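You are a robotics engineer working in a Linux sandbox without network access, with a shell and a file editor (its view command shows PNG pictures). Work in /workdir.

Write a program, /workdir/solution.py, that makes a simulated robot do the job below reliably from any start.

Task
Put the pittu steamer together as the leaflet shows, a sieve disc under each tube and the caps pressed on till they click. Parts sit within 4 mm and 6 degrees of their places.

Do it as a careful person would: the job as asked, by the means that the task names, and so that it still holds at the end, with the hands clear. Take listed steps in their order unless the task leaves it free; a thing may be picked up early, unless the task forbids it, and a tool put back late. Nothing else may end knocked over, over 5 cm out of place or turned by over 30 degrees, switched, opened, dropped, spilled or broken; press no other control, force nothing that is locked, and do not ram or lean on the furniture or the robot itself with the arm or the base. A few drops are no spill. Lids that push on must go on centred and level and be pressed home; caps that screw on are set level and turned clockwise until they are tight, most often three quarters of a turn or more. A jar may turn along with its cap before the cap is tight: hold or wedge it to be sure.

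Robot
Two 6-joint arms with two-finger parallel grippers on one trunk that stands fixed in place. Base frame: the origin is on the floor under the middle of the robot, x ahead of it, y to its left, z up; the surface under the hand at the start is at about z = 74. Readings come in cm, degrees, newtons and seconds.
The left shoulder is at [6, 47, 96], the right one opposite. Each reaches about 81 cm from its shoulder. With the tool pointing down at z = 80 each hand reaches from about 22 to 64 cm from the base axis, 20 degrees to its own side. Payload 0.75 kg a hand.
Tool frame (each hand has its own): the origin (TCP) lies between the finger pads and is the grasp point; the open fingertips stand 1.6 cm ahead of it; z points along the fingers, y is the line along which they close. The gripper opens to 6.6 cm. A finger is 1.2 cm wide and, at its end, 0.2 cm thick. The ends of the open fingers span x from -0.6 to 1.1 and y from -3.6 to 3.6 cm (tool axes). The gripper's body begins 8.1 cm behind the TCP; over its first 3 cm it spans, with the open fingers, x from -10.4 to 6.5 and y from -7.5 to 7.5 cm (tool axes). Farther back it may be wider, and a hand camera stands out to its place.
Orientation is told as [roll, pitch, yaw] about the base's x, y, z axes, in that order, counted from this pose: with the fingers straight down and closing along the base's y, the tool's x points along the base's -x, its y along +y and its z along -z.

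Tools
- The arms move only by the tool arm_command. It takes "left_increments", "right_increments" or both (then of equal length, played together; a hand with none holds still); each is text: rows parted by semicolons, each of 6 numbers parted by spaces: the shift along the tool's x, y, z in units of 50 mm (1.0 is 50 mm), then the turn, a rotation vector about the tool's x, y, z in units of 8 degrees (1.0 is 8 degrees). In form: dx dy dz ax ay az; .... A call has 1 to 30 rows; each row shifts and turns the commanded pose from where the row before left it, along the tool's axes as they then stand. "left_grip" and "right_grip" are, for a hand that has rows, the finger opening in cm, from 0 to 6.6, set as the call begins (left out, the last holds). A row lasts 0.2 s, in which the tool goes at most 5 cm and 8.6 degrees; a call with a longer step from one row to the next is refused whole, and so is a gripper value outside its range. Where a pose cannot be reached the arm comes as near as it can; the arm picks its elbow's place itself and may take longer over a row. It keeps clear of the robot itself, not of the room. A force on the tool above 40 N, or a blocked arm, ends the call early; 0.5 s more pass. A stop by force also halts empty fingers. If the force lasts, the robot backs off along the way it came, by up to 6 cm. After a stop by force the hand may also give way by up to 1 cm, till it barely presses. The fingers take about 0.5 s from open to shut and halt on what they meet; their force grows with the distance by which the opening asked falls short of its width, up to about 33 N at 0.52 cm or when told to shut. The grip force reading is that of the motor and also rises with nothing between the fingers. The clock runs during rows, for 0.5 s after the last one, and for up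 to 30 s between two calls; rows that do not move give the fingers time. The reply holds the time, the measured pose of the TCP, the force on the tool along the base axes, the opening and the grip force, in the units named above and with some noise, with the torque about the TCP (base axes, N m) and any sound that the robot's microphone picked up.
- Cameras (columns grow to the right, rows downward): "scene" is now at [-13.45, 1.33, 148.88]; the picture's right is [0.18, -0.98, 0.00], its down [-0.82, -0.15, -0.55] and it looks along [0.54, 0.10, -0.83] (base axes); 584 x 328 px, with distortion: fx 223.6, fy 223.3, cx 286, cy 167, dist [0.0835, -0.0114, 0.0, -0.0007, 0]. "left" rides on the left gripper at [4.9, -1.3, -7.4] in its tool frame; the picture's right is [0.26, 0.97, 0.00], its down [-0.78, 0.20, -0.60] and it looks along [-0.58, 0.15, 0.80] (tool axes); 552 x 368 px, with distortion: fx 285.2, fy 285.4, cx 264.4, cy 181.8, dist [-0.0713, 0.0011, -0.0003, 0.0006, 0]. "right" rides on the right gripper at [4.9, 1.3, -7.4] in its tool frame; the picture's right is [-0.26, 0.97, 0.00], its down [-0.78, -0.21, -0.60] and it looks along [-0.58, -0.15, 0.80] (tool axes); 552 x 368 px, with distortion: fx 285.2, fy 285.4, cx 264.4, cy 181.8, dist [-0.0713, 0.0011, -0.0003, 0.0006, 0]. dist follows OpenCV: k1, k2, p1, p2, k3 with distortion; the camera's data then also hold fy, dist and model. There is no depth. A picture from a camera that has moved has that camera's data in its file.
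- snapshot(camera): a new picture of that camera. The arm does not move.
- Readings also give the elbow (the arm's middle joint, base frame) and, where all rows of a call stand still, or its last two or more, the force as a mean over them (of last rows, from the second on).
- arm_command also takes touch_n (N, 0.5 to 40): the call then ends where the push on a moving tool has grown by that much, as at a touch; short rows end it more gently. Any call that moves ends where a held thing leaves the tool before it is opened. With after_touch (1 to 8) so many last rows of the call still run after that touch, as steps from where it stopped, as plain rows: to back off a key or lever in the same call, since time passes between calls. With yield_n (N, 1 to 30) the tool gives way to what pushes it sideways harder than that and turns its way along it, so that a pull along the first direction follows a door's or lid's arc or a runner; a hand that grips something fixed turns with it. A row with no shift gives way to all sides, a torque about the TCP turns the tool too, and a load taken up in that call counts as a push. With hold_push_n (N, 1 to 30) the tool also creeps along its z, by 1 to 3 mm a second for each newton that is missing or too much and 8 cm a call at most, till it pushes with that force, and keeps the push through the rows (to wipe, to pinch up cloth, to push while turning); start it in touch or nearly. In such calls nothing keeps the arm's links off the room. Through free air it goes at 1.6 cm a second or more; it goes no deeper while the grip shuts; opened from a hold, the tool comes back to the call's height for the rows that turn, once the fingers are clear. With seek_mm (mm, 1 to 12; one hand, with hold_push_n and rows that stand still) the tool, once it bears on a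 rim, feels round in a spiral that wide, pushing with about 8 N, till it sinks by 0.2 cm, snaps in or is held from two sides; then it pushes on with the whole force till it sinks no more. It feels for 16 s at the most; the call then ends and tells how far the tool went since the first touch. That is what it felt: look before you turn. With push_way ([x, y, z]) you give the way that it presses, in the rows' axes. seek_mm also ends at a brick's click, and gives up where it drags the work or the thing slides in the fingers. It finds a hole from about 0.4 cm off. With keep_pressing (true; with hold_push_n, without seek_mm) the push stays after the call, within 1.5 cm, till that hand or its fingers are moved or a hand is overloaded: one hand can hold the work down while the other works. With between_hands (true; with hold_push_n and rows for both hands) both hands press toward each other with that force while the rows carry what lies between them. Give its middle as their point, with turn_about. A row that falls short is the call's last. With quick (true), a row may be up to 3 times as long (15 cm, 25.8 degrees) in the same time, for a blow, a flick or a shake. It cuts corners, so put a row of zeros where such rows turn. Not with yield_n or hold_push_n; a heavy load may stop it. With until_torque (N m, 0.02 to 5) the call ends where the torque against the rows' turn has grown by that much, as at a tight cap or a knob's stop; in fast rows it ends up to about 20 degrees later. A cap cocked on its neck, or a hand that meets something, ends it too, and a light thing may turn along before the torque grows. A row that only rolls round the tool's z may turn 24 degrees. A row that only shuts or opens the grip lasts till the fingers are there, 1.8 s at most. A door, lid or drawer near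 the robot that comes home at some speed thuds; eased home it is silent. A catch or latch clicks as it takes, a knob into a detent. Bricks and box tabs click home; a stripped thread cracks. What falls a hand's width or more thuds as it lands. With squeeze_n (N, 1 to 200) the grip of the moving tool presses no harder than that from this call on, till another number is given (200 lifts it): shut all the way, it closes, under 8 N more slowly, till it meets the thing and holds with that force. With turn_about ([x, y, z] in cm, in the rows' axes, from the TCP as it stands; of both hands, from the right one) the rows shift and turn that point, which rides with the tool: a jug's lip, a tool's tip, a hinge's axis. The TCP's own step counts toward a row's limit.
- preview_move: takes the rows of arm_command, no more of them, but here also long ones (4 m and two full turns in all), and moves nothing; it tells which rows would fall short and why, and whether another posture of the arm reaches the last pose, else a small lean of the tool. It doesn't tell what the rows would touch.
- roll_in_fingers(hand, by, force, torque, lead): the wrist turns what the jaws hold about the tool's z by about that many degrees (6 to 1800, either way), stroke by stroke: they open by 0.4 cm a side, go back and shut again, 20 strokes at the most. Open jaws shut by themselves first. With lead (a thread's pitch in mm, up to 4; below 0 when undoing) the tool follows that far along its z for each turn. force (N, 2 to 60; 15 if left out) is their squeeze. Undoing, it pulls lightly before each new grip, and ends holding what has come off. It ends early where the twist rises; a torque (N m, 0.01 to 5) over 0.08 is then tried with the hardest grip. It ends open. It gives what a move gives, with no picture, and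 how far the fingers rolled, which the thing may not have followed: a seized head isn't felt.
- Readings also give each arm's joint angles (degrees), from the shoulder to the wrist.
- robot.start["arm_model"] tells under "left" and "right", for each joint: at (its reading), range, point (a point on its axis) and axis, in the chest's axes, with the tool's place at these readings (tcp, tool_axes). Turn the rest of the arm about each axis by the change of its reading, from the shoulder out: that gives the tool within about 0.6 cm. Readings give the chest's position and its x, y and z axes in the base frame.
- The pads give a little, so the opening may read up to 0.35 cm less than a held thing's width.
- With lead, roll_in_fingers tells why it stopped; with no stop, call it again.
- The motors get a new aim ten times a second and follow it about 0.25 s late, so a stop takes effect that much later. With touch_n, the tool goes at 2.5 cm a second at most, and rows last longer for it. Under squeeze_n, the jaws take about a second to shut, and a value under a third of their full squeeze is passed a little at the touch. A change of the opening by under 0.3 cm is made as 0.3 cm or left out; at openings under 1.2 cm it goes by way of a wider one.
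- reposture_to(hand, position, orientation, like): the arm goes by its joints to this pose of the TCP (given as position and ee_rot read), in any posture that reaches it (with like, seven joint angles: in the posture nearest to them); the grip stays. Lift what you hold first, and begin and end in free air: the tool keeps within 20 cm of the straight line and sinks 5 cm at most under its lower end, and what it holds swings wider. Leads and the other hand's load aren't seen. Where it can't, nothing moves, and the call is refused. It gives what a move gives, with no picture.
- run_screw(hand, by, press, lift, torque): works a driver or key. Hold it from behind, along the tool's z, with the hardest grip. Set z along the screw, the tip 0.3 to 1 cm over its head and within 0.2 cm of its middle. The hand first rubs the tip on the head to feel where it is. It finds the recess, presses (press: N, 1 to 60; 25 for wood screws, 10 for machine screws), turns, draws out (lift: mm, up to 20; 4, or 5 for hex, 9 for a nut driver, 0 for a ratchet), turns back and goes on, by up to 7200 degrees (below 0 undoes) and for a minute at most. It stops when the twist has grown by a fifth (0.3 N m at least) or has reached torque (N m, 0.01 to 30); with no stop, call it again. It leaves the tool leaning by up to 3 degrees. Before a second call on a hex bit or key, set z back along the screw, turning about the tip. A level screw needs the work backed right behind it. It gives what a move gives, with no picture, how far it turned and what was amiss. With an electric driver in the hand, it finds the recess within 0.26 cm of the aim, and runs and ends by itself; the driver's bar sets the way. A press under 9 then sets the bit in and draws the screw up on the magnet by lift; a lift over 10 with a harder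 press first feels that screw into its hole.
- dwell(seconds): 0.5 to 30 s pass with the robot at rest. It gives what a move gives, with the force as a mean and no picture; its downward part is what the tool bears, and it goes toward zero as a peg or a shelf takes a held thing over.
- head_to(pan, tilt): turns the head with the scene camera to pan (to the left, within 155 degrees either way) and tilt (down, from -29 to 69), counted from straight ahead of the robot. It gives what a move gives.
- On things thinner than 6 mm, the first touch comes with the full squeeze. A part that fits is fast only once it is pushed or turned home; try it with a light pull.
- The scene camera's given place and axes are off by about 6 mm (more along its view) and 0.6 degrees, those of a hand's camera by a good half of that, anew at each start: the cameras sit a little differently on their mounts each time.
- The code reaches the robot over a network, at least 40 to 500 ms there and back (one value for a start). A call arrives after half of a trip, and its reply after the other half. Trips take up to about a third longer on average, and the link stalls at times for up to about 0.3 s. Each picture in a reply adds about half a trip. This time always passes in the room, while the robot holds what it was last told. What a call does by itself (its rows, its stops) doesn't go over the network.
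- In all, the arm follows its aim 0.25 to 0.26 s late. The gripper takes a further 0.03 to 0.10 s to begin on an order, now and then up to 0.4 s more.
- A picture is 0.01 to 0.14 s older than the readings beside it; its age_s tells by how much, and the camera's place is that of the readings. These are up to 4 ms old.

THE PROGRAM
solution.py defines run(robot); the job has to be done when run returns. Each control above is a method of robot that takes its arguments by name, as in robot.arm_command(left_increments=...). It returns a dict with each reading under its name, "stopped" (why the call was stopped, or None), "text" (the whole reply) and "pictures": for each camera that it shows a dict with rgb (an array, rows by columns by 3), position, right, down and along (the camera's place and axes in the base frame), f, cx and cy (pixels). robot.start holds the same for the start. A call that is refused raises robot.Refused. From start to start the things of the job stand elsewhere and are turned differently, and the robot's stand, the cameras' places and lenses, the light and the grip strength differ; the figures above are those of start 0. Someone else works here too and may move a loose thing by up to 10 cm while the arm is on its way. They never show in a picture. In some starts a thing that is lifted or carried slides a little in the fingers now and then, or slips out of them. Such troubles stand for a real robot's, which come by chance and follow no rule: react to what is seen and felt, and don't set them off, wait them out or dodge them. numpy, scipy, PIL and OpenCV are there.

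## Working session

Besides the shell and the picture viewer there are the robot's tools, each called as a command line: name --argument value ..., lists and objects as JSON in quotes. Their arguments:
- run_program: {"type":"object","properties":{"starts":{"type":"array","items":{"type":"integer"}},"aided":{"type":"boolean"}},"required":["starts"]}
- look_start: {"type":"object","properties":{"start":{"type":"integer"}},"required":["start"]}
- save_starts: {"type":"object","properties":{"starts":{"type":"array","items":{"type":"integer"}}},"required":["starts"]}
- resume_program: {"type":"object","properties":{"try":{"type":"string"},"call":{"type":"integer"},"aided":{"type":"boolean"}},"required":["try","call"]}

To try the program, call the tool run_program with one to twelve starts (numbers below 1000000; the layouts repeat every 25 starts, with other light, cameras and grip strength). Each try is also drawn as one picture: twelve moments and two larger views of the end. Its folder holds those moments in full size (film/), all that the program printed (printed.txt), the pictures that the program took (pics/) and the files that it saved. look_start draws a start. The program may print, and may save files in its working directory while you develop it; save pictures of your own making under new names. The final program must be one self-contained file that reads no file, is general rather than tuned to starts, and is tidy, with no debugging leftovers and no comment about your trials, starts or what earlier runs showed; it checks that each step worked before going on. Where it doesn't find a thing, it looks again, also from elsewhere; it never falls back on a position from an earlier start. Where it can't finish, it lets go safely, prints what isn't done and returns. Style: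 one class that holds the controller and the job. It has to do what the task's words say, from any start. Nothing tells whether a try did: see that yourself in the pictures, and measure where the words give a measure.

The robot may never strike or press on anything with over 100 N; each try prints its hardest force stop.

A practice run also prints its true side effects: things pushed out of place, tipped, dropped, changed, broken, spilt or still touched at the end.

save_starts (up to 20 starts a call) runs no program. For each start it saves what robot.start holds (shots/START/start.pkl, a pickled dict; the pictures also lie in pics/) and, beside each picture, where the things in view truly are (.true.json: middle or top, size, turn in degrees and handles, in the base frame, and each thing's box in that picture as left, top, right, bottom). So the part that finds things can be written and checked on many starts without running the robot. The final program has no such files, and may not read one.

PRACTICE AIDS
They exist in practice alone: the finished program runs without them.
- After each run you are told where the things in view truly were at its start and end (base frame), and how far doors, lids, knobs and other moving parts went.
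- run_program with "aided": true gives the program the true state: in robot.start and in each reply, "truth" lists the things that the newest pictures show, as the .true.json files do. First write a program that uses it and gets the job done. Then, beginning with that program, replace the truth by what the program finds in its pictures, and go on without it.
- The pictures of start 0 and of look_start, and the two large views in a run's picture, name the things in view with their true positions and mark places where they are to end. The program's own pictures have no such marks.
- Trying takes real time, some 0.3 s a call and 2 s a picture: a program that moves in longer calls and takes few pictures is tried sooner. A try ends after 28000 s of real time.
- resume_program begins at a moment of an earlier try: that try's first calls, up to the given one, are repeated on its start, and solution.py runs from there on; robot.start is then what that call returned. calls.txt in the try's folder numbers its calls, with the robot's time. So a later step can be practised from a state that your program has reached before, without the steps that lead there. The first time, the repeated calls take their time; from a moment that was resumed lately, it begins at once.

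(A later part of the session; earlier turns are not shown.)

```bash
cd /workdir && cat build.sh && wc -l src/*.py && cat src/a_geom.py
```

```text
cd /workdir; cat src/a_geom.py src/b_see.py src/c_move.py src/d_job.py src/z_dev.py > solution.py; python3 -c "import solution"
  432 src/a_geom.py
  319 src/b_see.py
  248 src/c_move.py
  267 src/d_job.py
   51 src/z_dev.py
 1317 total
"""Puts the pittu steamer together: lid, valve weight, sieve discs, tubes and caps.

Lengths are in cm, angles in radians, poses are 4 x 4 matrices. One Kalman filter holds the
errors of the arms and cameras together with the poses of the parts; it is fed by fitting the
parts' outlines to the edges in each picture.
"""
import re
from types import SimpleNamespace

import cv2
import numpy as np
from scipy.ndimage import distance_transform_edt, map_coordinates
from scipy.optimize import least_squares
from scipy.spatial.transform import Rotation

DEG = np.pi / 180
TABLE = 74.0
HANDS = ("left", "right")
SIDE = {"left": -1, "right": 1}
SHOULDER = {"left": np.array([6.0, 47.0, 96.0]), "right": np.array([6.0, -47.0, 96.0])}
DOWN = np.diag([-1.0, 1.0, -1.0])
OPEN = 6.6
PINCH = np.array([0.3, 0.0, 1.0])  # middle of the finger pads, tool frame
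STICTION = np.array([0.27, 0.58, 0.34, 0.11, 0.11, 0.28]) * DEG  # usual lag of each joint as it breaks loose
STIFFNESS = np.array([80, 300, 260, 60, 110, 30]) * 100  # of each joint, N cm to the radian
WANDER = np.array([0.06, 0.08, 0.10, 0.20, 0.20, 0.20]) * DEG  # joint errors that change with posture
GREY, ORANGE, RED, EITHER = range(4)  # layers of a picture; the last is grey with edges of either sign
GRID = np.array([14, -62, TABLE]), (72, 128, 34)  # corner and size of the table's map, in cells of 1 cm


# ---------------------------------------------------------------- poses and arm kinematics

def turn(vector):
    return cv2.Rodrigues(np.asarray(vector, float))[0]


def rot_y(angle):
    c, s = np.cos(angle), np.sin(angle)
    return np.array([[c, 0, s], [0, 1, 0], [-s, 0, c]])


def rot_z(angle):
    c, s = np.cos(angle), np.sin(angle)
    return np.array([[c, -s, 0], [s, c, 0], [0, 0, 1]])


def rotvec(matrix):
    return Rotation.from_matrix(matrix).as_rotvec()


def frame(place=(0, 0, 0), axes=np.eye(3)):
    pose = np.eye(4)
    pose[:3, :3], pose[:3, 3] = axes, place
    return pose


def nudge(error, pivot=np.zeros(3)):
    """Pose that shifts by error[:3] and turns by error[3:] about the pivot."""
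    axes = turn(error[3:])
    return frame(error[:3] + pivot - axes @ pivot, axes)


def raised(pose, height):
    return frame((0, 0, height)) @ pose


def apply(pose, points):
    return points @ pose[:3, :3].T + pose[:3, 3]


def unit(vectors):
    return vectors / np.maximum(np.linalg.norm(vectors, axis=-1, keepdims=True), 1e-9)


def bearing(hand, place):
    offset = place[:2] - SHOULDER[hand][:2]
    return np.arctan2(offset[1], offset[0])


def tool_axes(heading, tilt):
    """Fingers pointing down, leaning out toward the heading by tilt, closing level."""
    return rot_z(heading) @ rot_y(-tilt) @ DOWN


def forward(hand, q):
    side = SIDE[hand]
    upper = rot_z(side * q[0]) @ rot_y(q[1])
    fore = upper @ rot_y(q[2])
    axes = fore @ rot_z(side * q[3]) @ rot_y(q[4]) @ rot_z(side * q[5])
    return frame(SHOULDER[hand] + upper @ [5.96, 0, 30] + 30 * fore[:, 2] + 19.97 * axes[:, 2], axes)


def inverse(hand, pose):
    """Joint angles for a tool pose; the arm is stretched where the pose is out of reach."""
    side, upper, crank = SIDE[hand], np.hypot(5.96, 30), np.arctan2(5.96, 30)
    wrist = pose[:3, 3] - 19.97 * pose[:3, 2] - SHOULDER[hand]
    waist = np.arctan2(wrist[1], wrist[0])
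    bend = np.arccos(np.clip((wrist @ wrist - upper ** 2 - 900) / (60 * upper), -1, 1))
    shoulder = (np.arctan2(np.hypot(*wrist[:2]), wrist[2]) - crank
                - np.arctan2(30 * np.sin(bend), upper + 30 * np.cos(bend)))
    rest = (rot_z(waist) @ rot_y(shoulder + bend + crank)).T @ pose[:3, :3]
    return np.array([side * waist, shoulder, bend + crank, side * np.arctan2(rest[1, 2], rest[0, 2]),
                     np.arccos(np.clip(rest[2, 2], -1, 1)), side * np.arctan2(rest[2, 1], -rest[2, 0])])


def jacobian(hand, q, point):
    """Shift of a point of the tool frame for a turn of each joint."""
    place = apply(forward(hand, q), point)
    return np.array([apply(forward(hand, q + 1e-5 * step), point) - place for step in np.eye(6)]).T / 1e-5


# ---------------------------------------------------------------- shapes of the parts

def edge(arc, z, r, sign, layer=GREY, rounding=0.0, at=(0.0, 0.0), thin=0.0, weight=1.0):
    """A circle about the z axis ('all', or its 'near' or 'far' half) or the two 'sides' of a
    cylinder. sign is 1 where the picture's layer falls outward, -1 where it rises."""
    return SimpleNamespace(arc=arc, z=z, r=r, sign=sign, layer=layer, rounding=rounding, at=np.array(at), thin=thin,
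                           weight=weight if sign else 0.3, telling=weight * abs(sign),
                           on_wood=sign == 1 and layer == GREY and not thin)


def rim(z, outer, inner, at=(0.0, 0.0)):
    """The two edges of a thin bright rim."""
    return [edge("all", z, (outer + inner) / 2, sign, at=at, thin=(outer - inner) / 2) for sign in (1, -1)]


SOCKETS = [5.1 * np.array([np.cos(a), np.sin(a)]) for a in np.arange(3) * 120 * DEG]
# face: height of the outline that is looked for; proof: match needed to believe a new find;
# solids: upright hollow cylinders (x, y, bottom, top, outer radius, inner radius)
SHAPES = {
    "pot": SimpleNamespace(
        count=1, radius=9.3, height=8.8, face=8.8, proof=0.55,
        edges=rim(8.8, 8.47, 8.18),
        solids=[(0, 0, 0, 8.8, 8.49, 8.16), (0, 0, 1, 7, 9.2, 8.16)]),
    "lid": SimpleNamespace(
        count=1, radius=8.8, height=6.0, face=1.1, proof=0.55,
        edges=[edge("all", 1.07, 8.81, 1), edge("near", 1.19, 0.86, -1), edge("far", 4.6, 0.86, -1),
               edge("sides", (1.3, 4.4), 0.86, -1)]
        + [e for at in SOCKETS for e in rim(2.94, 2.8, 2.6, at) + [edge("all", 1.18, 0.63, -1, at=at)]],
        solids=[(0, 0, 0.9, 1.1, 8.8, 0), (0, 0, 1, 4.5, 0.86, 0), (0, 0, 4, 5.9, 0.3, 0)]
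        + [(*at, 1, 2.94, 2.82, 2.58) for at in SOCKETS]),
    "valve": SimpleNamespace(
        count=1, radius=1.1, height=2.4, face=1.9, proof=0.8,
        edges=[edge("near", 1.42, 1.1, 1, RED), edge("far", 2.4, 1.1, 1, RED, 0.53),
               edge("sides", (1.42, 1.87), 1.1, 1, RED)],
        solids=[(0, 0, 0, 2.1, 1.1, 0)]),
    "disc": SimpleNamespace(
        count=3, radius=2.4, height=2.4, face=0.2, proof=0.8,
        edges=[edge("all", 0.2, 2.38, 1), edge("sides", (0.4, 2.1), 0.59, 0),
               edge("far", 2.4, 0.59, 0, rounding=0.1)],
        solids=[(0, 0, 0, 0.2, 2.38, 0), (0, 0, 0, 2.4, 0.59, 0)]),
    "tube": SimpleNamespace(
        count=3, radius=2.65, height=12.5, face=12.5, proof=0.55,
        edges=[*rim(12.5, 2.41, 2.21),
               edge("sides", (9.8, 12.3), 2.42, 0), edge("sides", (3.25, 9.2), 2.58, 1, ORANGE, weight=0.2),
               edge("near", 9.42, 2.4, -1, ORANGE, weight=0.4), edge("near", 3.04, 2.6, 1, ORANGE, weight=0.15),
               edge("near", 0, 2.42, 0), edge("sides", (0.2, 2.6), 2.42, 0)],
        solids=[(0, 0, 0, 12.5, 2.42, 2.19), (0, 0, 3.15, 9.27, 2.58, 2.19)]),
    "cap": SimpleNamespace(
        count=3, radius=2.8, height=3.4, face=1.5, proof=0.8,
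        edges=[edge("all", 1.44, 2.73, 1), edge("near", 2.28, 0.75, -1),
               edge("far", 3.4, 0.75, -1, rounding=0.22), edge("sides", (2.28, 3.15), 0.75, -1),
               edge("near", 0, 2.75, 0), edge("sides", (0.1, 1.34), 2.75, 0)],
        solids=[(0, 0, 0, 1.44, 2.73, 0), (0, 0, 0, 1.84, 2.0, 0), (0, 0, 0, 2.14, 1.2, 0),
                (0, 0, 0, 3.3, 0.75, 0)]),
}


def outline(edges, eye, scale):
    """Points of the edges as seen from the eye (part frame) at scale pixels to the cm."""
    rows, density = [], scale / 3
    for index, e in enumerate(edges):
        sight = eye[:2] - e.at
        toward, half = np.arctan2(sight[1], sight[0]), np.arccos(min(1.0, e.r / max(np.hypot(*sight), 1e-6)))
        if e.arc == "sides":
            n = int(np.clip((e.z[1] - e.z[0]) * density * np.hypot(*sight) / np.linalg.norm(eye), 1, 12))
            angle = toward + np.repeat([-half, half], n)
            z = np.tile(e.z[0] + (e.z[1] - e.z[0]) * (np.arange(n) + 0.5) / n, 2)
        else:
            low, high = {"all": (0, 2 * np.pi), "near": (-half, half), "far": (half, 2 * np.pi - half)}[e.arc]
            n = int(np.clip((high - low) * e.r * density, 3, 80))
            angle = toward + low + (high - low) * (np.arange(n) + 0.5) / n
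            z = np.full(n, e.z - e.rounding)
        out = np.c_[np.cos(angle), np.sin(angle), 0 * z]
        points = np.c_[e.at + (e.r - e.rounding) * out[:, :2], z]
        along = np.tile([0, 0, 1.0], (len(z), 1)) if e.arc == "sides" else np.c_[-out[:, 1], out[:, 0], 0 * z]
        normal = unit(np.cross(along, eye - points))
        out[:, 2] = {"far": 1, "near": -1}.get(e.arc, 0)
        normal *= np.sign((normal * out).sum(1))[:, None]
        if e.thin:  # blur pushes the two edges of a thin rim apart
            points += e.sign * normal * np.cbrt((e.thin * (normal * out).sum(1)) ** 3 + (1.3 / scale) ** 3)[:, None]
        rows.append(np.c_[points + e.rounding * normal, normal, np.tile([e.sign, e.layer, index], (len(z), 1))])
    rows = np.vstack(rows)
    return rows[:, :3], rows[:, 3:6], *rows[:, 6:].T.astype(int)


def hidden(points, eye, solids, margin=0.06):
    """Which of the points the solids hide from the eye (all in one frame)."""
    ray = eye - points
    rise = np.where(abs(ray[:, 2]) < 1e-6, 1e-6, ray[:, 2])
    covered = np.zeros(len(points), bool)
    for x, y, bottom, top, outer, inner in solids:
        enter, leave = np.sort(np.clip((np.c_[bottom + margin, top - margin] - points[:, 2:]) / rise[:, None], 0, 1)).T
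        start = points[:, :2] - (x, y)
        nearest = np.clip(-(start * ray[:, :2]).sum(1) / np.maximum((ray[:, :2] ** 2).sum(1), 1e-9), enter, leave)
        least, first, last = (np.hypot(*(start + t[:, None] * ray[:, :2]).T) for t in (nearest, enter, leave))
        covered |= (leave > enter) & (least < outer - margin) & (np.maximum(first, last) > inner + margin * (inner > 0))
    return covered


# ---------------------------------------------------------------- pictures

def lens_of(picture):
    return SimpleNamespace(f=np.array([picture["f"], picture["fy"]]), c=np.array([picture["cx"], picture["cy"]]),
                           dist=np.array(picture["dist"], float), size=np.array(picture["rgb"].shape[1::-1]))


def project(lens, camera, points):
    """Pixels of the points; far outside the picture for points that the lens cannot see."""
    local = (points - camera[:3, 3]) @ camera[:3, :3]
    depth = np.maximum(local[..., 2], 0.01)
    x, y = local[..., 0] / depth, local[..., 1] / depth
    r = np.minimum(x * x + y * y, 3)
    k1, k2, p1, p2 = lens.dist[:4]
    scale = 1 + k1 * r + k2 * r * r
    bent = [x * scale + np.clip(2 * p1 * x * y + p2 * (r + 2 * x * x), -0.1, 0.1),
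            y * scale + np.clip(p1 * (r + 2 * y * y) + 2 * p2 * x * y, -0.1, 0.1)]
    return np.stack(bent, -1) * lens.f + lens.c


def project_edges(lens, camera, points, normals):
    """Pixels of edge points, and the outward normals of the edges in the picture."""
    pixels = project(lens, camera, points)
    along = project(lens, camera, points + 0.01 * unit(np.cross(normals, camera[:3, 3] - points))) - pixels
    return pixels, unit(np.stack([along[..., 1], -along[..., 0]], -1))


def sight_lines(lens, camera, pixels):
    matrix = np.array([[lens.f[0], 0, lens.c[0]], [0, lens.f[1], lens.c[1]], [0, 0, 1]])
    flat = cv2.undistortPoints(pixels.astype(float)[:, None], matrix, lens.dist)[:, 0]
    return np.c_[flat, np.ones(len(flat))] @ camera[:3, :3].T


def lookup(image, pixels, *planes):
    """Values at the nearest pixels; pixels outside the image give those of its border."""
    column, row = np.moveaxis(np.clip(pixels + 0.5, 0, np.array(image.shape[:-3:-1]) - 1).astype(int), -1, 0)
    return image[(*planes, row, column)]


def layers_of(rgb):
    red, green, blue = cv2.split(cv2.GaussianBlur(rgb.astype(np.float32), (0, 0), 0.7))
    return np.array([(green + 2 * blue) / 450, 2 * (red - blue) / (red + blue + 30),
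                     2 * (red - green) / (red + green + 30)])


def wood_of(layers, clear):
    """Where the picture has the colour of the table top."""
    red = cv2.GaussianBlur(layers[RED], (0, 0), 1.2)
    yellow = cv2.GaussianBlur(layers[ORANGE], (0, 0), 1.2) - 1.4 * red
    brown = clear & (red > 0.24)
    if not brown.any():
        return brown
    return clear & (red > 0.56 * np.median(red[brown])) & (yellow < np.median(yellow[brown]) + 0.14)


def slopes_of(layers):
    """Gradients of the layers (x, y), saturating toward unit length."""
    dy, dx = np.gradient([1.5 * np.sqrt(layers[GREY]), *layers[1:]], axis=(1, 2))
    return np.array([dx, dy]) / np.sqrt(dx * dx + dy * dy + 0.025 ** 2)


def edge_maps(slopes, clear):
    """For each layer and each of 12 directions: is there an edge within some 3 pixels? (half size)"""
    maps = []
    for dx, dy in slopes.swapaxes(0, 1) * clear:
        for angle in np.arange(12) * 30 * DEG:
            match = np.maximum(dx * np.float32(np.cos(angle)) + dy * np.float32(np.sin(angle)), 0) ** 4
            maps.append(cv2.GaussianBlur(cv2.dilate(match, np.ones((3, 3)))[::2, ::2], (0, 0), 0.8))
    maps = np.array(maps + [np.maximum(maps[n], maps[(n + 6) % 12]) for n in range(12)])
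    maps[:, [0, -1]] = maps[:, :, [0, -1]] = 0
    return maps


def edge_plane(normals, sign, layer):
    direction = np.round(np.arctan2(normals[..., 1], normals[..., 0]) / (30 * DEG)).astype(int) + 6 * (sign > 0)
    return np.where(sign, layer, EITHER) * 12 + direction % 12


def find_edges(layers, pixels, normals, sign, layer, reach, bias=1.0):
    """Offset and contrast of the best edge within reach along each normal."""
    offsets = np.arange(-reach - 1.5, reach + 1.51, 0.5)
    probes = pixels[:, None] + offsets[:, None] * normals[:, None]
    values = map_coordinates(layers, [np.repeat(layer[:, None], len(offsets), 1), probes[..., 1], probes[..., 0]],
                             order=1, mode="nearest")
    fall, offsets = values[:, :-4] - values[:, 4:], offsets[2:-2]
    fall = np.where(sign[:, None] == 0, abs(fall), sign[:, None] * fall)
    left, middle, right = fall[:, :-2], fall[:, 1:-1], fall[:, 2:]
    peaks = np.where((middle >= right) & (middle > left), np.maximum(middle, 0), 0)
    best = np.arange(len(pixels)), (np.sqrt(peaks) * np.exp(-bias * (offsets[1:-1] / reach) ** 2)).argmax(1)
    bend = np.minimum(left[best] - 2 * middle[best] + right[best], -1e-9)
    return offsets[1:-1][best[1]] + np.clip(0.25 * (left[best] - right[best]) / bend, -0.5, 0.5), peaks[best]


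def nominal_mount(hand):
    along = unit(np.array([-0.5765, -0.1525 * SIDE[hand], 0.8027]))
    down = unit(np.cross(along, [-0.2557 * SIDE[hand], 0.9668, 0]))
    return frame((4.85, 1.27 * SIDE[hand], -7.42), np.c_[np.cross(down, along), down, along])


def fit_mount(hand, pictures, width):
    """Pose of a hand's camera in the tool frame, from the edges of the open fingers."""
    lens, nominal = lens_of(pictures[0]), nominal_mount(hand)
    light = np.mean([picture["rgb"].max(2) for picture in pictures], 0)
    layers = np.log(cv2.GaussianBlur(light, (0, 0), 0.7) + 30)[None]
    back, across = np.linspace(0.3, 4, 16)[:, None], np.linspace(0.2, 0.8, 8)[:, None]
    lines = [((-0.143, 0, 1.516) + back * (-0.352, 0.095, -1), (-1, -1, 0)),
             ((-0.143, 0, 1.516) + across * (0.969, 0, 0), (0, -1, 1)),
             ((0.826, 0.226, 1.516) + 0.8 * back * (0.201, 0.433, -1), (1, 1, 0))]
    points, normals = [], []
    for mirror in ((1, 1, 1), (1, -1, 1)):
        for line, out in lines:
            points.append((line + (0, width / 2, 0)) * mirror)
            normal = unit(np.cross(points[-1][1] - points[-1][0], nominal[:3, 3] - points[-1]))
            normals.append(normal * np.sign(normal @ np.multiply(out, mirror))[:, None])
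    points, normals = np.vstack(points), np.vstack(normals)
    error, zero = np.zeros(6), np.zeros(len(points), int)
    for reach in (40, 30, 20, 12, 8, 5, 3, 2, 2):
        pixels, out = project_edges(lens, nominal @ nudge(error), points, normals)
        offset, contrast = find_edges(layers, pixels, out, zero, zero, reach, bias=0)

        def misfit(e):
            shift = ((project(lens, nominal @ nudge(e), points) - pixels) * out).sum(1)
            return np.r_[(shift - offset) * np.clip(contrast / 0.25, 0, 1), e[:3] / 0.3, e[3:] / (0.1 * DEG)]

        error = least_squares(misfit, error, loss="soft_l1", f_scale=max(0.5, reach / 6),
                              x_scale=[1, 1, 1, DEG, DEG, DEG]).x
    return nominal @ nudge(error)


def finger_mask(lens, mount, width):
    mask = np.zeros(lens.size[::-1], np.uint8)
    blade = [(x, y, 1.55 - t) for t in np.linspace(0, 7, 12)
             for x in (-0.15 - 0.352 * t, 0.83 + 0.21 * t) for y in (0.09 * t, 0.23 + 0.44 * min(t, 5.5))]
    hub = [(2.1 * np.cos(a), y, 2.1 * np.sin(a) - 4.4) for a in np.arange(0, 360, 20) * DEG for y in (1, 4.7)]
    for solid in (blade, hub):
        for side in (-1, 1):
            corners = project(lens, mount, np.add(solid, (0, width / 2, 0)) * (1, side, 1))
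            cv2.fillConvexPoly(mask, cv2.convexHull(np.int32(np.clip(corners, -2000, 2000))), 1)
    return cv2.dilate(mask, cv2.getStructuringElement(cv2.MORPH_ELLIPSE, (11, 11))) > 0


# ---------------------------------------------------------------- the hand among the things

# How each kind is handled. tip: height of the fingertips over its foot; width: where it is held;
# gap: opening to come and go with; depth: how far it sinks into its seat; tilt: most lean of the
# tool at the seat; standoff: how far short of the seat the camera sees past it.
HANDLING = {
    "lid": SimpleNamespace(tip=3.1, width=1.7, gap=3.6, depth=1.0, tilt=45, standoff=11),
    "valve": SimpleNamespace(tip=0.8, width=2.2, gap=4.2, depth=1.4, tilt=35, standoff=0),
    "disc": SimpleNamespace(tip=1.0, width=1.2, gap=3.0, depth=1.8, tilt=20, standoff=0),
    "tube": SimpleNamespace(tip=9.9, width=4.8, gap=OPEN, depth=1.6, tilt=15, standoff=0),
    "cap": SimpleNamespace(tip=2.42, width=1.5, gap=3.4, depth=1.2, tilt=20, standoff=0),
}
SWINGS = np.array([-90, -65, -45, -30, -15, 0, 15, 30, 45, 65, 90]) * DEG  # tool's heading off the arm's


def box(xs, ys, zs):
    return np.stack(np.meshgrid(xs, ys, zs), -1).reshape(-1, 3)


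def ring(radius, count):
    around = np.arange(count) * 2 * np.pi / count
    return radius * np.c_[np.cos(around), np.sin(around), 0 * around]


def hand_points(hand, width):
    """Points on the outside of a gripper, tool frame."""
    fingers = [(x, side * (width / 2 + 0.23 + 0.43 * min(t, 5.5)), 1.5 - t) for side in (-1, 1)
               for t in (0, 1.2, 2.5, 4, 5.5, 7.5) for x in (-0.15 - 0.35 * t, 0.83 + 0.2 * t)]
    hubs = box((-2, 2), np.array([-1, 1]) * (width / 2 + 4.6), (-3,))
    return np.vstack([fingers, hubs, box((3.3, 6.4), 1.27 * SIDE[hand] + np.array([-1.5, 1.5]), (-5.9, -9)),
                      box((-3.5, 0, 3.5), np.linspace(-7.5, 7.5, 7), (-8.1, -11)),
                      box((-10.4, -7), (-2.3, 0, 2.3), (-8.1, -13)), box((-4, 0, 4), (-3, 3), (-14, -18, -22))])


def forearm_points(hand, q):
    upper = rot_z(SIDE[hand] * q[0]) @ rot_y(q[1])
    return apply(frame(SHOULDER[hand] + upper @ [5.96, 0, 30], upper @ rot_y(q[2])),
                 box((3.5,), (-3, 0, 3), np.linspace(6, 30, 7)))


def within_limits(q, margin=0.0):
    return (q[1] < (68 - margin) * DEG and q[2] > (31 + 5 * margin) * DEG and 12 * DEG < q[4] < 122 * DEG
            and abs(q[3]) < 100 * DEG and abs(q[5]) < 170 * DEG)


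def clearance(points, columns):
    """Least distance from the points to upright columns (x, y, radius, top)."""
    across = np.hypot(points[:, :1] - columns[:, 0], points[:, 1:2] - columns[:, 1]) - columns[:, 2]
    return np.maximum(across, points[:, 2:] - columns[:, 3]).min(initial=20)


def sweep(hand, start, end):
    """Poses from start to end, round the shoulder, easing in and out."""
    ends = []
    for pose in (start, end):
        heading = bearing(hand, pose[:3, 3])
        ends.append((heading, frame(axes=rot_z(-heading)) @ frame(-SHOULDER[hand]) @ pose))
    (first, near), (last, far) = ends
    twist = rotvec(near[:3, :3].T @ far[:3, :3])
    length = np.hypot(np.linalg.norm(far[:3, 3] - near[:3, 3]), (last - first) * max(near[0, 3], far[0, 3]))
    count = 2 + int(max(length / 2.6, (np.linalg.norm(twist) + abs(last - first)) / (4.6 * DEG)))
    return [frame(SHOULDER[hand], rot_z(first + t * (last - first)))
            @ frame(near[:3, 3] + t * (far[:3, 3] - near[:3, 3]), near[:3, :3] @ turn(t * twist))
            for t in (1 - np.cos(np.pi * np.arange(1, count + 1) / count)) / 2]


def grasp_pose(kind, place, heading, tilt):
    axes = tool_axes(heading, tilt)
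    height = HANDLING[kind].tip + 0.52 * (np.cos(tilt) + np.sin(tilt))
    return frame(place + (0, 0, height) - axes @ PINCH, axes)


def backed(pose, distance):
    return pose @ frame((0, 0, -distance))


# Stations for looking: bearing (degrees), reach, height, swing of the tool (degrees).
PARK = (0, 26, 108, 0)
STATIONS = {"left": [(38, 28, 108, 0), (15, 30, 108, 10), (18, 48, 104, -15), (38, 50, 104, 0), (58, 48, 104, 20),
                     (60, 30, 108, -20)],
            "right": [(58, 32, 108, -10), (58, 50, 104, 20), (40, 50, 104, 0), (25, 46, 104, 10), (35, 28, 108, 10)]}
```

```bash
cd /workdir && cat src/b_see.py
```

```text
class SteamerJob:
    """The controller (filter, camera fits, arm moves, planning) and the job itself."""

    # Filter states. An arm: joint offsets 0-5, wandering offsets 6-11, base shift 12-14,
    # sag 15-16, camera mount 17-22. The scene camera and each part: shift and turn.
    FIRST = {"left": 0, "right": 23, "scene": 46}
    ARM_SIGMA = np.r_[[3 * DEG] * 6, WANDER, [0.4] * 3, [0.3 * DEG] * 2, [0.02] * 3, [0.35 * DEG] * 3]

    def __init__(self, robot):
        self.robot, self.reading = robot, robot.start
        self.random = np.random.default_rng(0)
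        kinds = [kind for kind, shape in SHAPES.items() for _ in range(shape.count)]
        self.parts = [SimpleNamespace(kind=kind, shape=SHAPES[kind], states=np.arange(6) + 52 + 6 * n, parent=None,
                                      base=None, pivot=np.zeros(3), lost=True, seen=False, missed=False, seat=None)
                      for n, kind in enumerate(kinds)]
        self.pot, self.lid, self.valve = self.parts[:3]
        self.x = np.zeros(52 + 6 * len(kinds))
        self.cov = np.diag(np.r_[self.ARM_SIGMA, self.ARM_SIGMA, np.zeros(len(self.x) - 46)] ** 2)
        self.q = {hand: self.read_joints(hand) for hand in HANDS}
        self.friction = {hand: SimpleNamespace(lag=np.zeros(6), band=STICTION.copy(),
                                               cov=np.diag(np.r_[STICTION, STICTION / 4] ** 2)) for hand in HANDS}
        self.mount = {hand: nominal_mount(hand) for hand in HANDS}
        self.scene_camera, self.clicked = None, False
        self.leeway, self.clutter = np.zeros(GRID[1][:2]), np.full(GRID[1], 20.0)

    # ------------------------------------------------------------ filter

    def read_joints(self, hand):
        axes = Rotation.from_euler("xyz", self.reading[hand + "_ee_rot"], degrees=True).as_matrix() @ DOWN
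        return inverse(hand, frame(self.reading[hand + "_position"], axes))

    def joint_errors(self, hand, q, x):
        own = x[self.FIRST[hand]:]
        return own[:6] + own[6:12] + np.r_[0, own[15] * np.sin(q[1]), own[16] * np.sin(q[1] + q[2]), 0, 0, 0]

    def pose(self, thing, x=None):
        """Estimated true pose of a part, of a hand's tool, or of the base frame (None)."""
        x = self.x if x is None else x
        if thing is None:
            return np.eye(4)
        if thing in HANDS:
            q = self.q[thing]
            return frame(x[self.FIRST[thing]:][12:15]) @ forward(thing, q + self.joint_errors(thing, q, x))
        return self.pose(thing.parent, x) @ thing.base @ nudge(x[thing.states], thing.pivot)

    def place(self, thing):
        return self.pose(thing)[:3, 3]

    def camera_pose(self, camera, x=None):
        own = (self.x if x is None else x)[self.FIRST[camera]:]
        if camera == "scene":
            return self.scene_camera @ nudge(own[:6])
        return self.pose(camera, x) @ nudge(own[17:23], PINCH) @ self.mount[camera]

    def states_of(self, thing):
        if thing is None:
            return []
        if isinstance(thing, str):
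            return list(range(self.FIRST[thing], self.FIRST[thing] + (6 if thing == "scene" else 23)))
        return list(thing.states) + self.states_of(thing.parent)

    def sensitivity(self, pose_of, thing):
        """How a pose moves with each state: shift of the base frame's origin, then turn."""
        back, result = np.linalg.inv(pose_of(thing, self.x)), np.zeros((6, len(self.x)))
        for state in self.states_of(thing):
            x = self.x.copy()
            x[state] += 1e-5
            change = pose_of(thing, x) @ back
            result[:, state] = np.r_[change[:3, 3], change[2, 1], change[0, 2], change[1, 0]] / 1e-5
        return result

    def forget(self, states, sigma):
        self.x[states] = self.cov[states] = self.cov[:, states] = 0
        self.cov[states, states] = np.square(sigma)

    def attach(self, part, parent, pose, sigma, pivot=0.0):
        """Starts a part's estimate anew; sigma: across, up, tilt and turn (degrees)."""
        part.base = np.linalg.inv(self.pose(parent)) @ pose
        part.parent, part.pivot, part.lost = parent, np.array([0, 0, pivot]), False
        self.forget(part.states, np.repeat(sigma, [2, 1, 2, 1]) * np.repeat([1, DEG], 3))

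    def loosen(self, part, sigma):
        self.cov[part.states, part.states] += (np.repeat(sigma, [2, 1, 2, 1]) * np.repeat([1, DEG], 3)) ** 2

    def take_reading(self, reply):
        """Notes where the arms are now; the wandering errors fade as an arm moves."""
        self.reading = reply
        self.clicked |= bool(re.search(r"heard:.*(snap|click)", reply["text"]))
        for hand in HANDS:
            q, states = self.read_joints(hand), self.FIRST[hand] + np.arange(6, 12)
            keep = np.exp(-abs(q - self.q[hand]).max() / (40 * DEG))
            self.x[states] *= keep
            self.cov[states] *= keep
            self.cov[:, states] *= keep
            self.cov[states, states] += WANDER ** 2 * (1 - keep ** 2)
            self.friction[hand].lag -= q - self.q[hand]
            self.q[hand] = q

    # ------------------------------------------------------------ seeing

    def take_view(self, camera):
        self.take_reading(self.robot.snapshot(camera=camera))
        picture = self.reading["pictures"][camera]
        lens, layers = lens_of(picture), layers_of(picture["rgb"])
        clear = np.ones(lens.size[::-1], bool)
        if camera == "scene":
            axes = Rotation.from_matrix(np.c_[picture["right"], picture["down"], picture["along"]]).as_matrix()
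            self.scene_camera = frame(picture["position"], axes)
            self.forget(self.states_of("scene"), [0.6, 0.6, 0.9] + [0.6 * DEG] * 3)
        else:
            clear = ~finger_mask(lens, self.mount[camera], self.reading[camera + "_width"])
        clear[:3] = clear[-3:] = clear[:, :3] = clear[:, -3:] = False
        slopes = slopes_of(layers)
        return SimpleNamespace(camera=camera, lens=lens, rgb=picture["rgb"], layers=layers, slopes=slopes,
                               clear=clear, maps=edge_maps(slopes, clear), wood=wood_of(layers, clear))

    def covered(self, points, eye):
        result = np.zeros(len(points), bool)
        for part in self.parts:
            if not part.lost:
                back = np.linalg.inv(self.pose(part))
                result |= hidden(apply(back, points), apply(back, eye), part.shape.solids)
        return result

    def expect(self, view, part):
        """The edge points of a part that should show in the view."""
        camera, pose = self.camera_pose(view.camera), self.pose(part)
        eye = apply(np.linalg.inv(pose), camera[:3, 3])
        scale = view.lens.f[0] / np.linalg.norm(eye - (0, 0, part.shape.face))
        points, normals, sign, layer, index = outline(part.shape.edges, eye, scale)
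        points, normals = apply(pose, points), normals @ pose[:3, :3].T
        pixels, out = project_edges(view.lens, camera, points, normals)
        shown = lookup(view.clear, pixels)
        if shown.any():
            shown[shown] = ~self.covered(points[shown], camera[:3, 3])
        weight, telling, on_wood = np.array([(e.weight, e.telling, e.on_wood) for e in part.shape.edges])[index].T
        if part.parent is not None:
            sign = np.where(on_wood, 0, sign)
        return SimpleNamespace(points=points[shown], pixels=pixels[shown], out=out[shown], sign=sign[shown],
                               layer=layer[shown], weight=weight[shown], telling=telling[shown], scale=scale,
                               share=np.average(shown, weights=telling), count=telling[shown].sum())

    def edge_rows(self, view, seen):
        """How far each edge point moves along its normal with a shift and turn of the part."""
        camera = self.camera_pose(view.camera)
        moved = project(view.lens, camera, seen.points + 1e-3 * np.eye(3)[:, None])
        gain = ((moved - seen.pixels) * seen.out).sum(-1).T / 1e-3
        return np.c_[gain, np.cross(seen.points, gain)]

    def match(self, view, part):
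        """Share of the part's expected edges that the picture shows; None if too little is in view."""
        seen = self.expect(view, part)
        if seen.count < 10:
            return None, seen
        slope = np.array([map_coordinates(s, [seen.layer, *seen.pixels.T[::-1]], order=1) for s in view.slopes]).T
        rise = (slope * seen.out).sum(1)
        agree = np.clip((np.where(seen.sign, -seen.sign * rise, abs(rise)) - 0.3) / 0.4, 0, 1)
        offset, _ = find_edges(view.layers, seen.pixels, seen.out, seen.sign, seen.layer, 3)
        return np.average(agree * np.clip(2 - abs(offset), 0, 1), weights=seen.telling), seen

    def search(self, view, parts, states=None):
        """The best of many guessed changes of state, drawn from the spread of the camera's states
        (or of the given ones)."""
        seen = [self.expect(view, part) for part in parts]
        points, pixels, out, sign, layer = (np.concatenate([getattr(s, name)[s.telling > 0] for s in seen])
                                            for name in ("points", "pixels", "out", "sign", "layer"))
        if len(points) < 10:
            return 0
        gain = self.sensitivity(self.pose, parts[0]) - self.sensitivity(self.camera_pose, view.camera)
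        cov = self.cov
        if states is not None:
            rest = np.setdiff1d(np.flatnonzero(abs(gain).max(0) * np.diag(cov)), states)
            cov, own = np.zeros_like(cov), cov[states][:, rest]
            cov[np.ix_(states, states)] = (self.cov[states][:, states]
                                           - own @ np.linalg.solve(self.cov[rest][:, rest], own.T))
        values, axes = np.linalg.eigh(gain @ cov @ gain.T)
        spread = axes * np.sqrt(np.maximum(values, 1e-14))
        some = slice(None, None, 1 + len(points) // 150)
        points, planes = points[some], edge_plane(out, sign, layer)[some]
        camera = self.camera_pose(view.camera)
        moves = spread[:3].T[:, None] + np.cross(spread[3:].T[:, None], points)
        reach = np.abs(project(view.lens, camera, points + moves) - pixels[some]).max(2).mean(1).max()
        if reach < 1.5:
            return 0
        guesses = self.random.normal(size=(int(np.clip(15 * reach ** 2, 400, 8000)), 6)) * 1.2
        guesses[0] = 0
        for width in 0.45 * 0.7 ** np.arange(7):
            trial = project(view.lens, camera, points + np.tensordot(guesses, moves, 1))
            scores = lookup(view.maps, trial / 2, planes).mean(1) - 0.002 * (guesses ** 2).sum(1)
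            best = guesses[np.argsort(-scores)[:25]]
            guesses = np.vstack([best, np.repeat(best, 24, 0) + self.random.normal(size=(600, 6)) * width])
        return cov @ gain.T @ (axes / np.sqrt(np.maximum(values, 1e-14))) @ best[0]

    def fit(self, view, parts, start=None):
        """Iterated Kalman update from the parts' edges, beginning at an offset from the estimate."""
        prior, cov = self.x.copy(), self.cov
        if start is not None:
            self.x = prior + start
        camera_gain = self.sensitivity(self.camera_pose, view.camera)
        gains = [self.sensitivity(self.pose, part) - camera_gain for part in parts]
        for reach in (6, 4, 3, 2, 2):
            info, pull = np.zeros_like(cov), np.zeros_like(prior)
            for part, gain in zip(parts, gains):
                seen = self.expect(view, part)
                if not seen.count:
                    continue
                offset, contrast = find_edges(view.layers, seen.pixels, seen.out, seen.sign, seen.layer, reach)
                weight = seen.weight * np.clip((contrast - 0.02) / 0.1, 0, 1) / (1 + (3 * offset / reach) ** 2) / 1.5 ** 2
                rows = self.edge_rows(view, seen)
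                info += gain.T @ (rows.T * weight @ rows) @ gain
                pull += gain.T @ (rows.T @ (weight * offset))
            cov = np.linalg.solve(np.eye(len(prior)) + self.cov @ info, self.cov)
            self.x = prior + cov @ (pull + info @ (self.x - prior))
        self.cov = (cov + cov.T) / 2

    def candidates(self, view, kind):
        """Likely places on the table for a part of this kind, best first."""
        shape, camera = SHAPES[kind], self.camera_pose(view.camera)
        eye, stride = camera[:3, 3], 2 if view.camera == "scene" else 3
        rays = sight_lines(view.lens, camera, np.argwhere(view.clear[::stride, ::stride])[:, ::-1] * stride)
        rays = rays[rays[:, 2] < -0.3]
        places = eye + rays * ((TABLE + shape.face - eye[2]) / rays[:, 2:]) - (0, 0, shape.face)
        places = places[(places[:, 0] > 15) & (places[:, 0] < 82) & (abs(places[:, 1] - 5) < 62)]
        for part in self.parts:
            if not part.lost and part.parent is None:
                gap = np.hypot(*(places - self.place(part))[:, :2].T)
                places = places[gap > 0.8 * part.shape.radius + 0.5 * shape.radius]
        if not len(places):
            return []
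        sight = eye - places
        typical = np.array([np.median(np.hypot(*sight[:, :2].T)) + shape.radius, 0, sight[0, 2]])
        edges = [e for e in shape.edges if e.sign and not e.at.any()]
        points, normals, sign, layer, _ = outline(edges, typical, view.lens.f[0] / np.linalg.norm(typical))
        some = np.linspace(0, len(points) - 1, min(40, len(points))).astype(int)
        facing = unit(sight[:, None, :2]) @ (1, 1j)

        def face_eye(vectors):
            flat = facing * (vectors[some, 0] + 1j * vectors[some, 1])
            return np.stack([flat.real, flat.imag, vectors[some, 2] + 0 * flat.real], -1)

        pixels, out = project_edges(view.lens, camera, places[:, None] + face_eye(points), face_eye(normals))
        scores = (lookup(view.maps, pixels / 2, edge_plane(out, sign[some], layer[some])).sum(1)
                  / np.maximum(lookup(view.clear, pixels).sum(1), 0.7 * len(some)))
        found = []
        while len(found) < shape.count + 2 and scores.max() > 0.3:
            found.append(places[scores.argmax()])
            scores[np.hypot(*(places - found[-1])[:, :2].T) < max(shape.radius, 2)] = 0
        return found

    def stands_on_wood(self, view, part):
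        camera, around = self.camera_pose(view.camera), self.place(part) + ring(part.shape.radius + 1, 24)
        pixels = project(view.lens, camera, around)
        shown = lookup(view.clear, pixels) & ~self.covered(around, camera[:3, 3])
        return lookup(view.wood, pixels)[shown].sum() >= 0.3 * shown.sum()

    def try_place(self, view, part, place):
        """Match of a part stood on the table at this place, with the state that goes with it."""
        saved, results = (self.x, self.cov, vars(part).copy()), []
        for heading in np.arange(0, 120, 12) * DEG if part is self.lid else [0]:
            self.x, self.cov = saved[0].copy(), saved[1].copy()
            self.attach(part, None, frame(place, rot_z(heading)), (1.0, 0.03, 0.2, 10 * (part is self.lid)))
            self.fit(view, [part])
            score, seen = self.match(view, part)
            credible = score and seen.share > 0.5 and self.stands_on_wood(view, part)
            results.append((score if credible else 0, self.x, self.cov, vars(part).copy()))
        self.x, self.cov = saved[:2]
        vars(part).update(saved[2])
        return max(results, key=lambda result: result[0])

    def discover(self, view, kind):
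        """Looks over the table for the lost parts of this kind."""
        lost = [part for part in self.parts if part.kind == kind and part.lost]
        for place in self.candidates(view, kind) if lost else []:
            part = min(lost, key=lambda p: 15 if p.base is None else np.linalg.norm(self.place(p) - place))
            score, *state = self.try_place(view, part, place)
            self.note("try", kind, place, score)
            if score > part.shape.proof:
                self.x, self.cov = state[:2]
                vars(part).update(state[2], seen=True, missed=False)
                lost = [p for p in lost if p is not part]
            if not lost:
                break

    def look(self, camera):
        """Takes a picture and updates all that it shows. A part that should show plainly and does
        not is missed; on the table it is then lost, and is looked for in this and later pictures."""
        view = self.take_view(camera)
        known = [part for part in self.parts if not part.lost]
        prior, start = (self.x.copy(), self.cov.copy()), np.zeros_like(self.x)
        resting = [part for part in known if part.parent not in HANDS]
        if resting and camera != "scene":
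            start += self.search(view, resting)
        self.x = prior[0] + start
        shown = [part for part in known if self.expect(view, part).count >= 10]
        for part in shown:
            self.x = prior[0] + start
            start += self.search(view, [part], part.states)
        for part in self.parts:
            part.seen = part.missed = False
        while shown:
            self.x, self.cov = prior[0].copy(), prior[1].copy()
            self.fit(view, shown, start)
            matches = [self.match(view, part) for part in shown]
            self.note("fit", [(p.kind, m[0], m[1].share) for p, m in zip(shown, matches)])
            for part, (score, seen) in zip(shown, matches):
                part.seen = (score or 0) > 0.45
                part.missed = score is not None and score < 0.3 and seen.share > 0.5 and seen.scale > 6
            if all(part.seen for part in shown):
                break
            shown = [part for part in shown if part.seen]
        else:
            self.x, self.cov = prior
        for part in known:
            part.lost = part.missed and part.parent is None
        for kind in ("pot", "lid") if camera == "scene" else ("pot", "lid", "tube", "valve", "cap", "disc"):
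            self.discover(view, kind)
        return view
```

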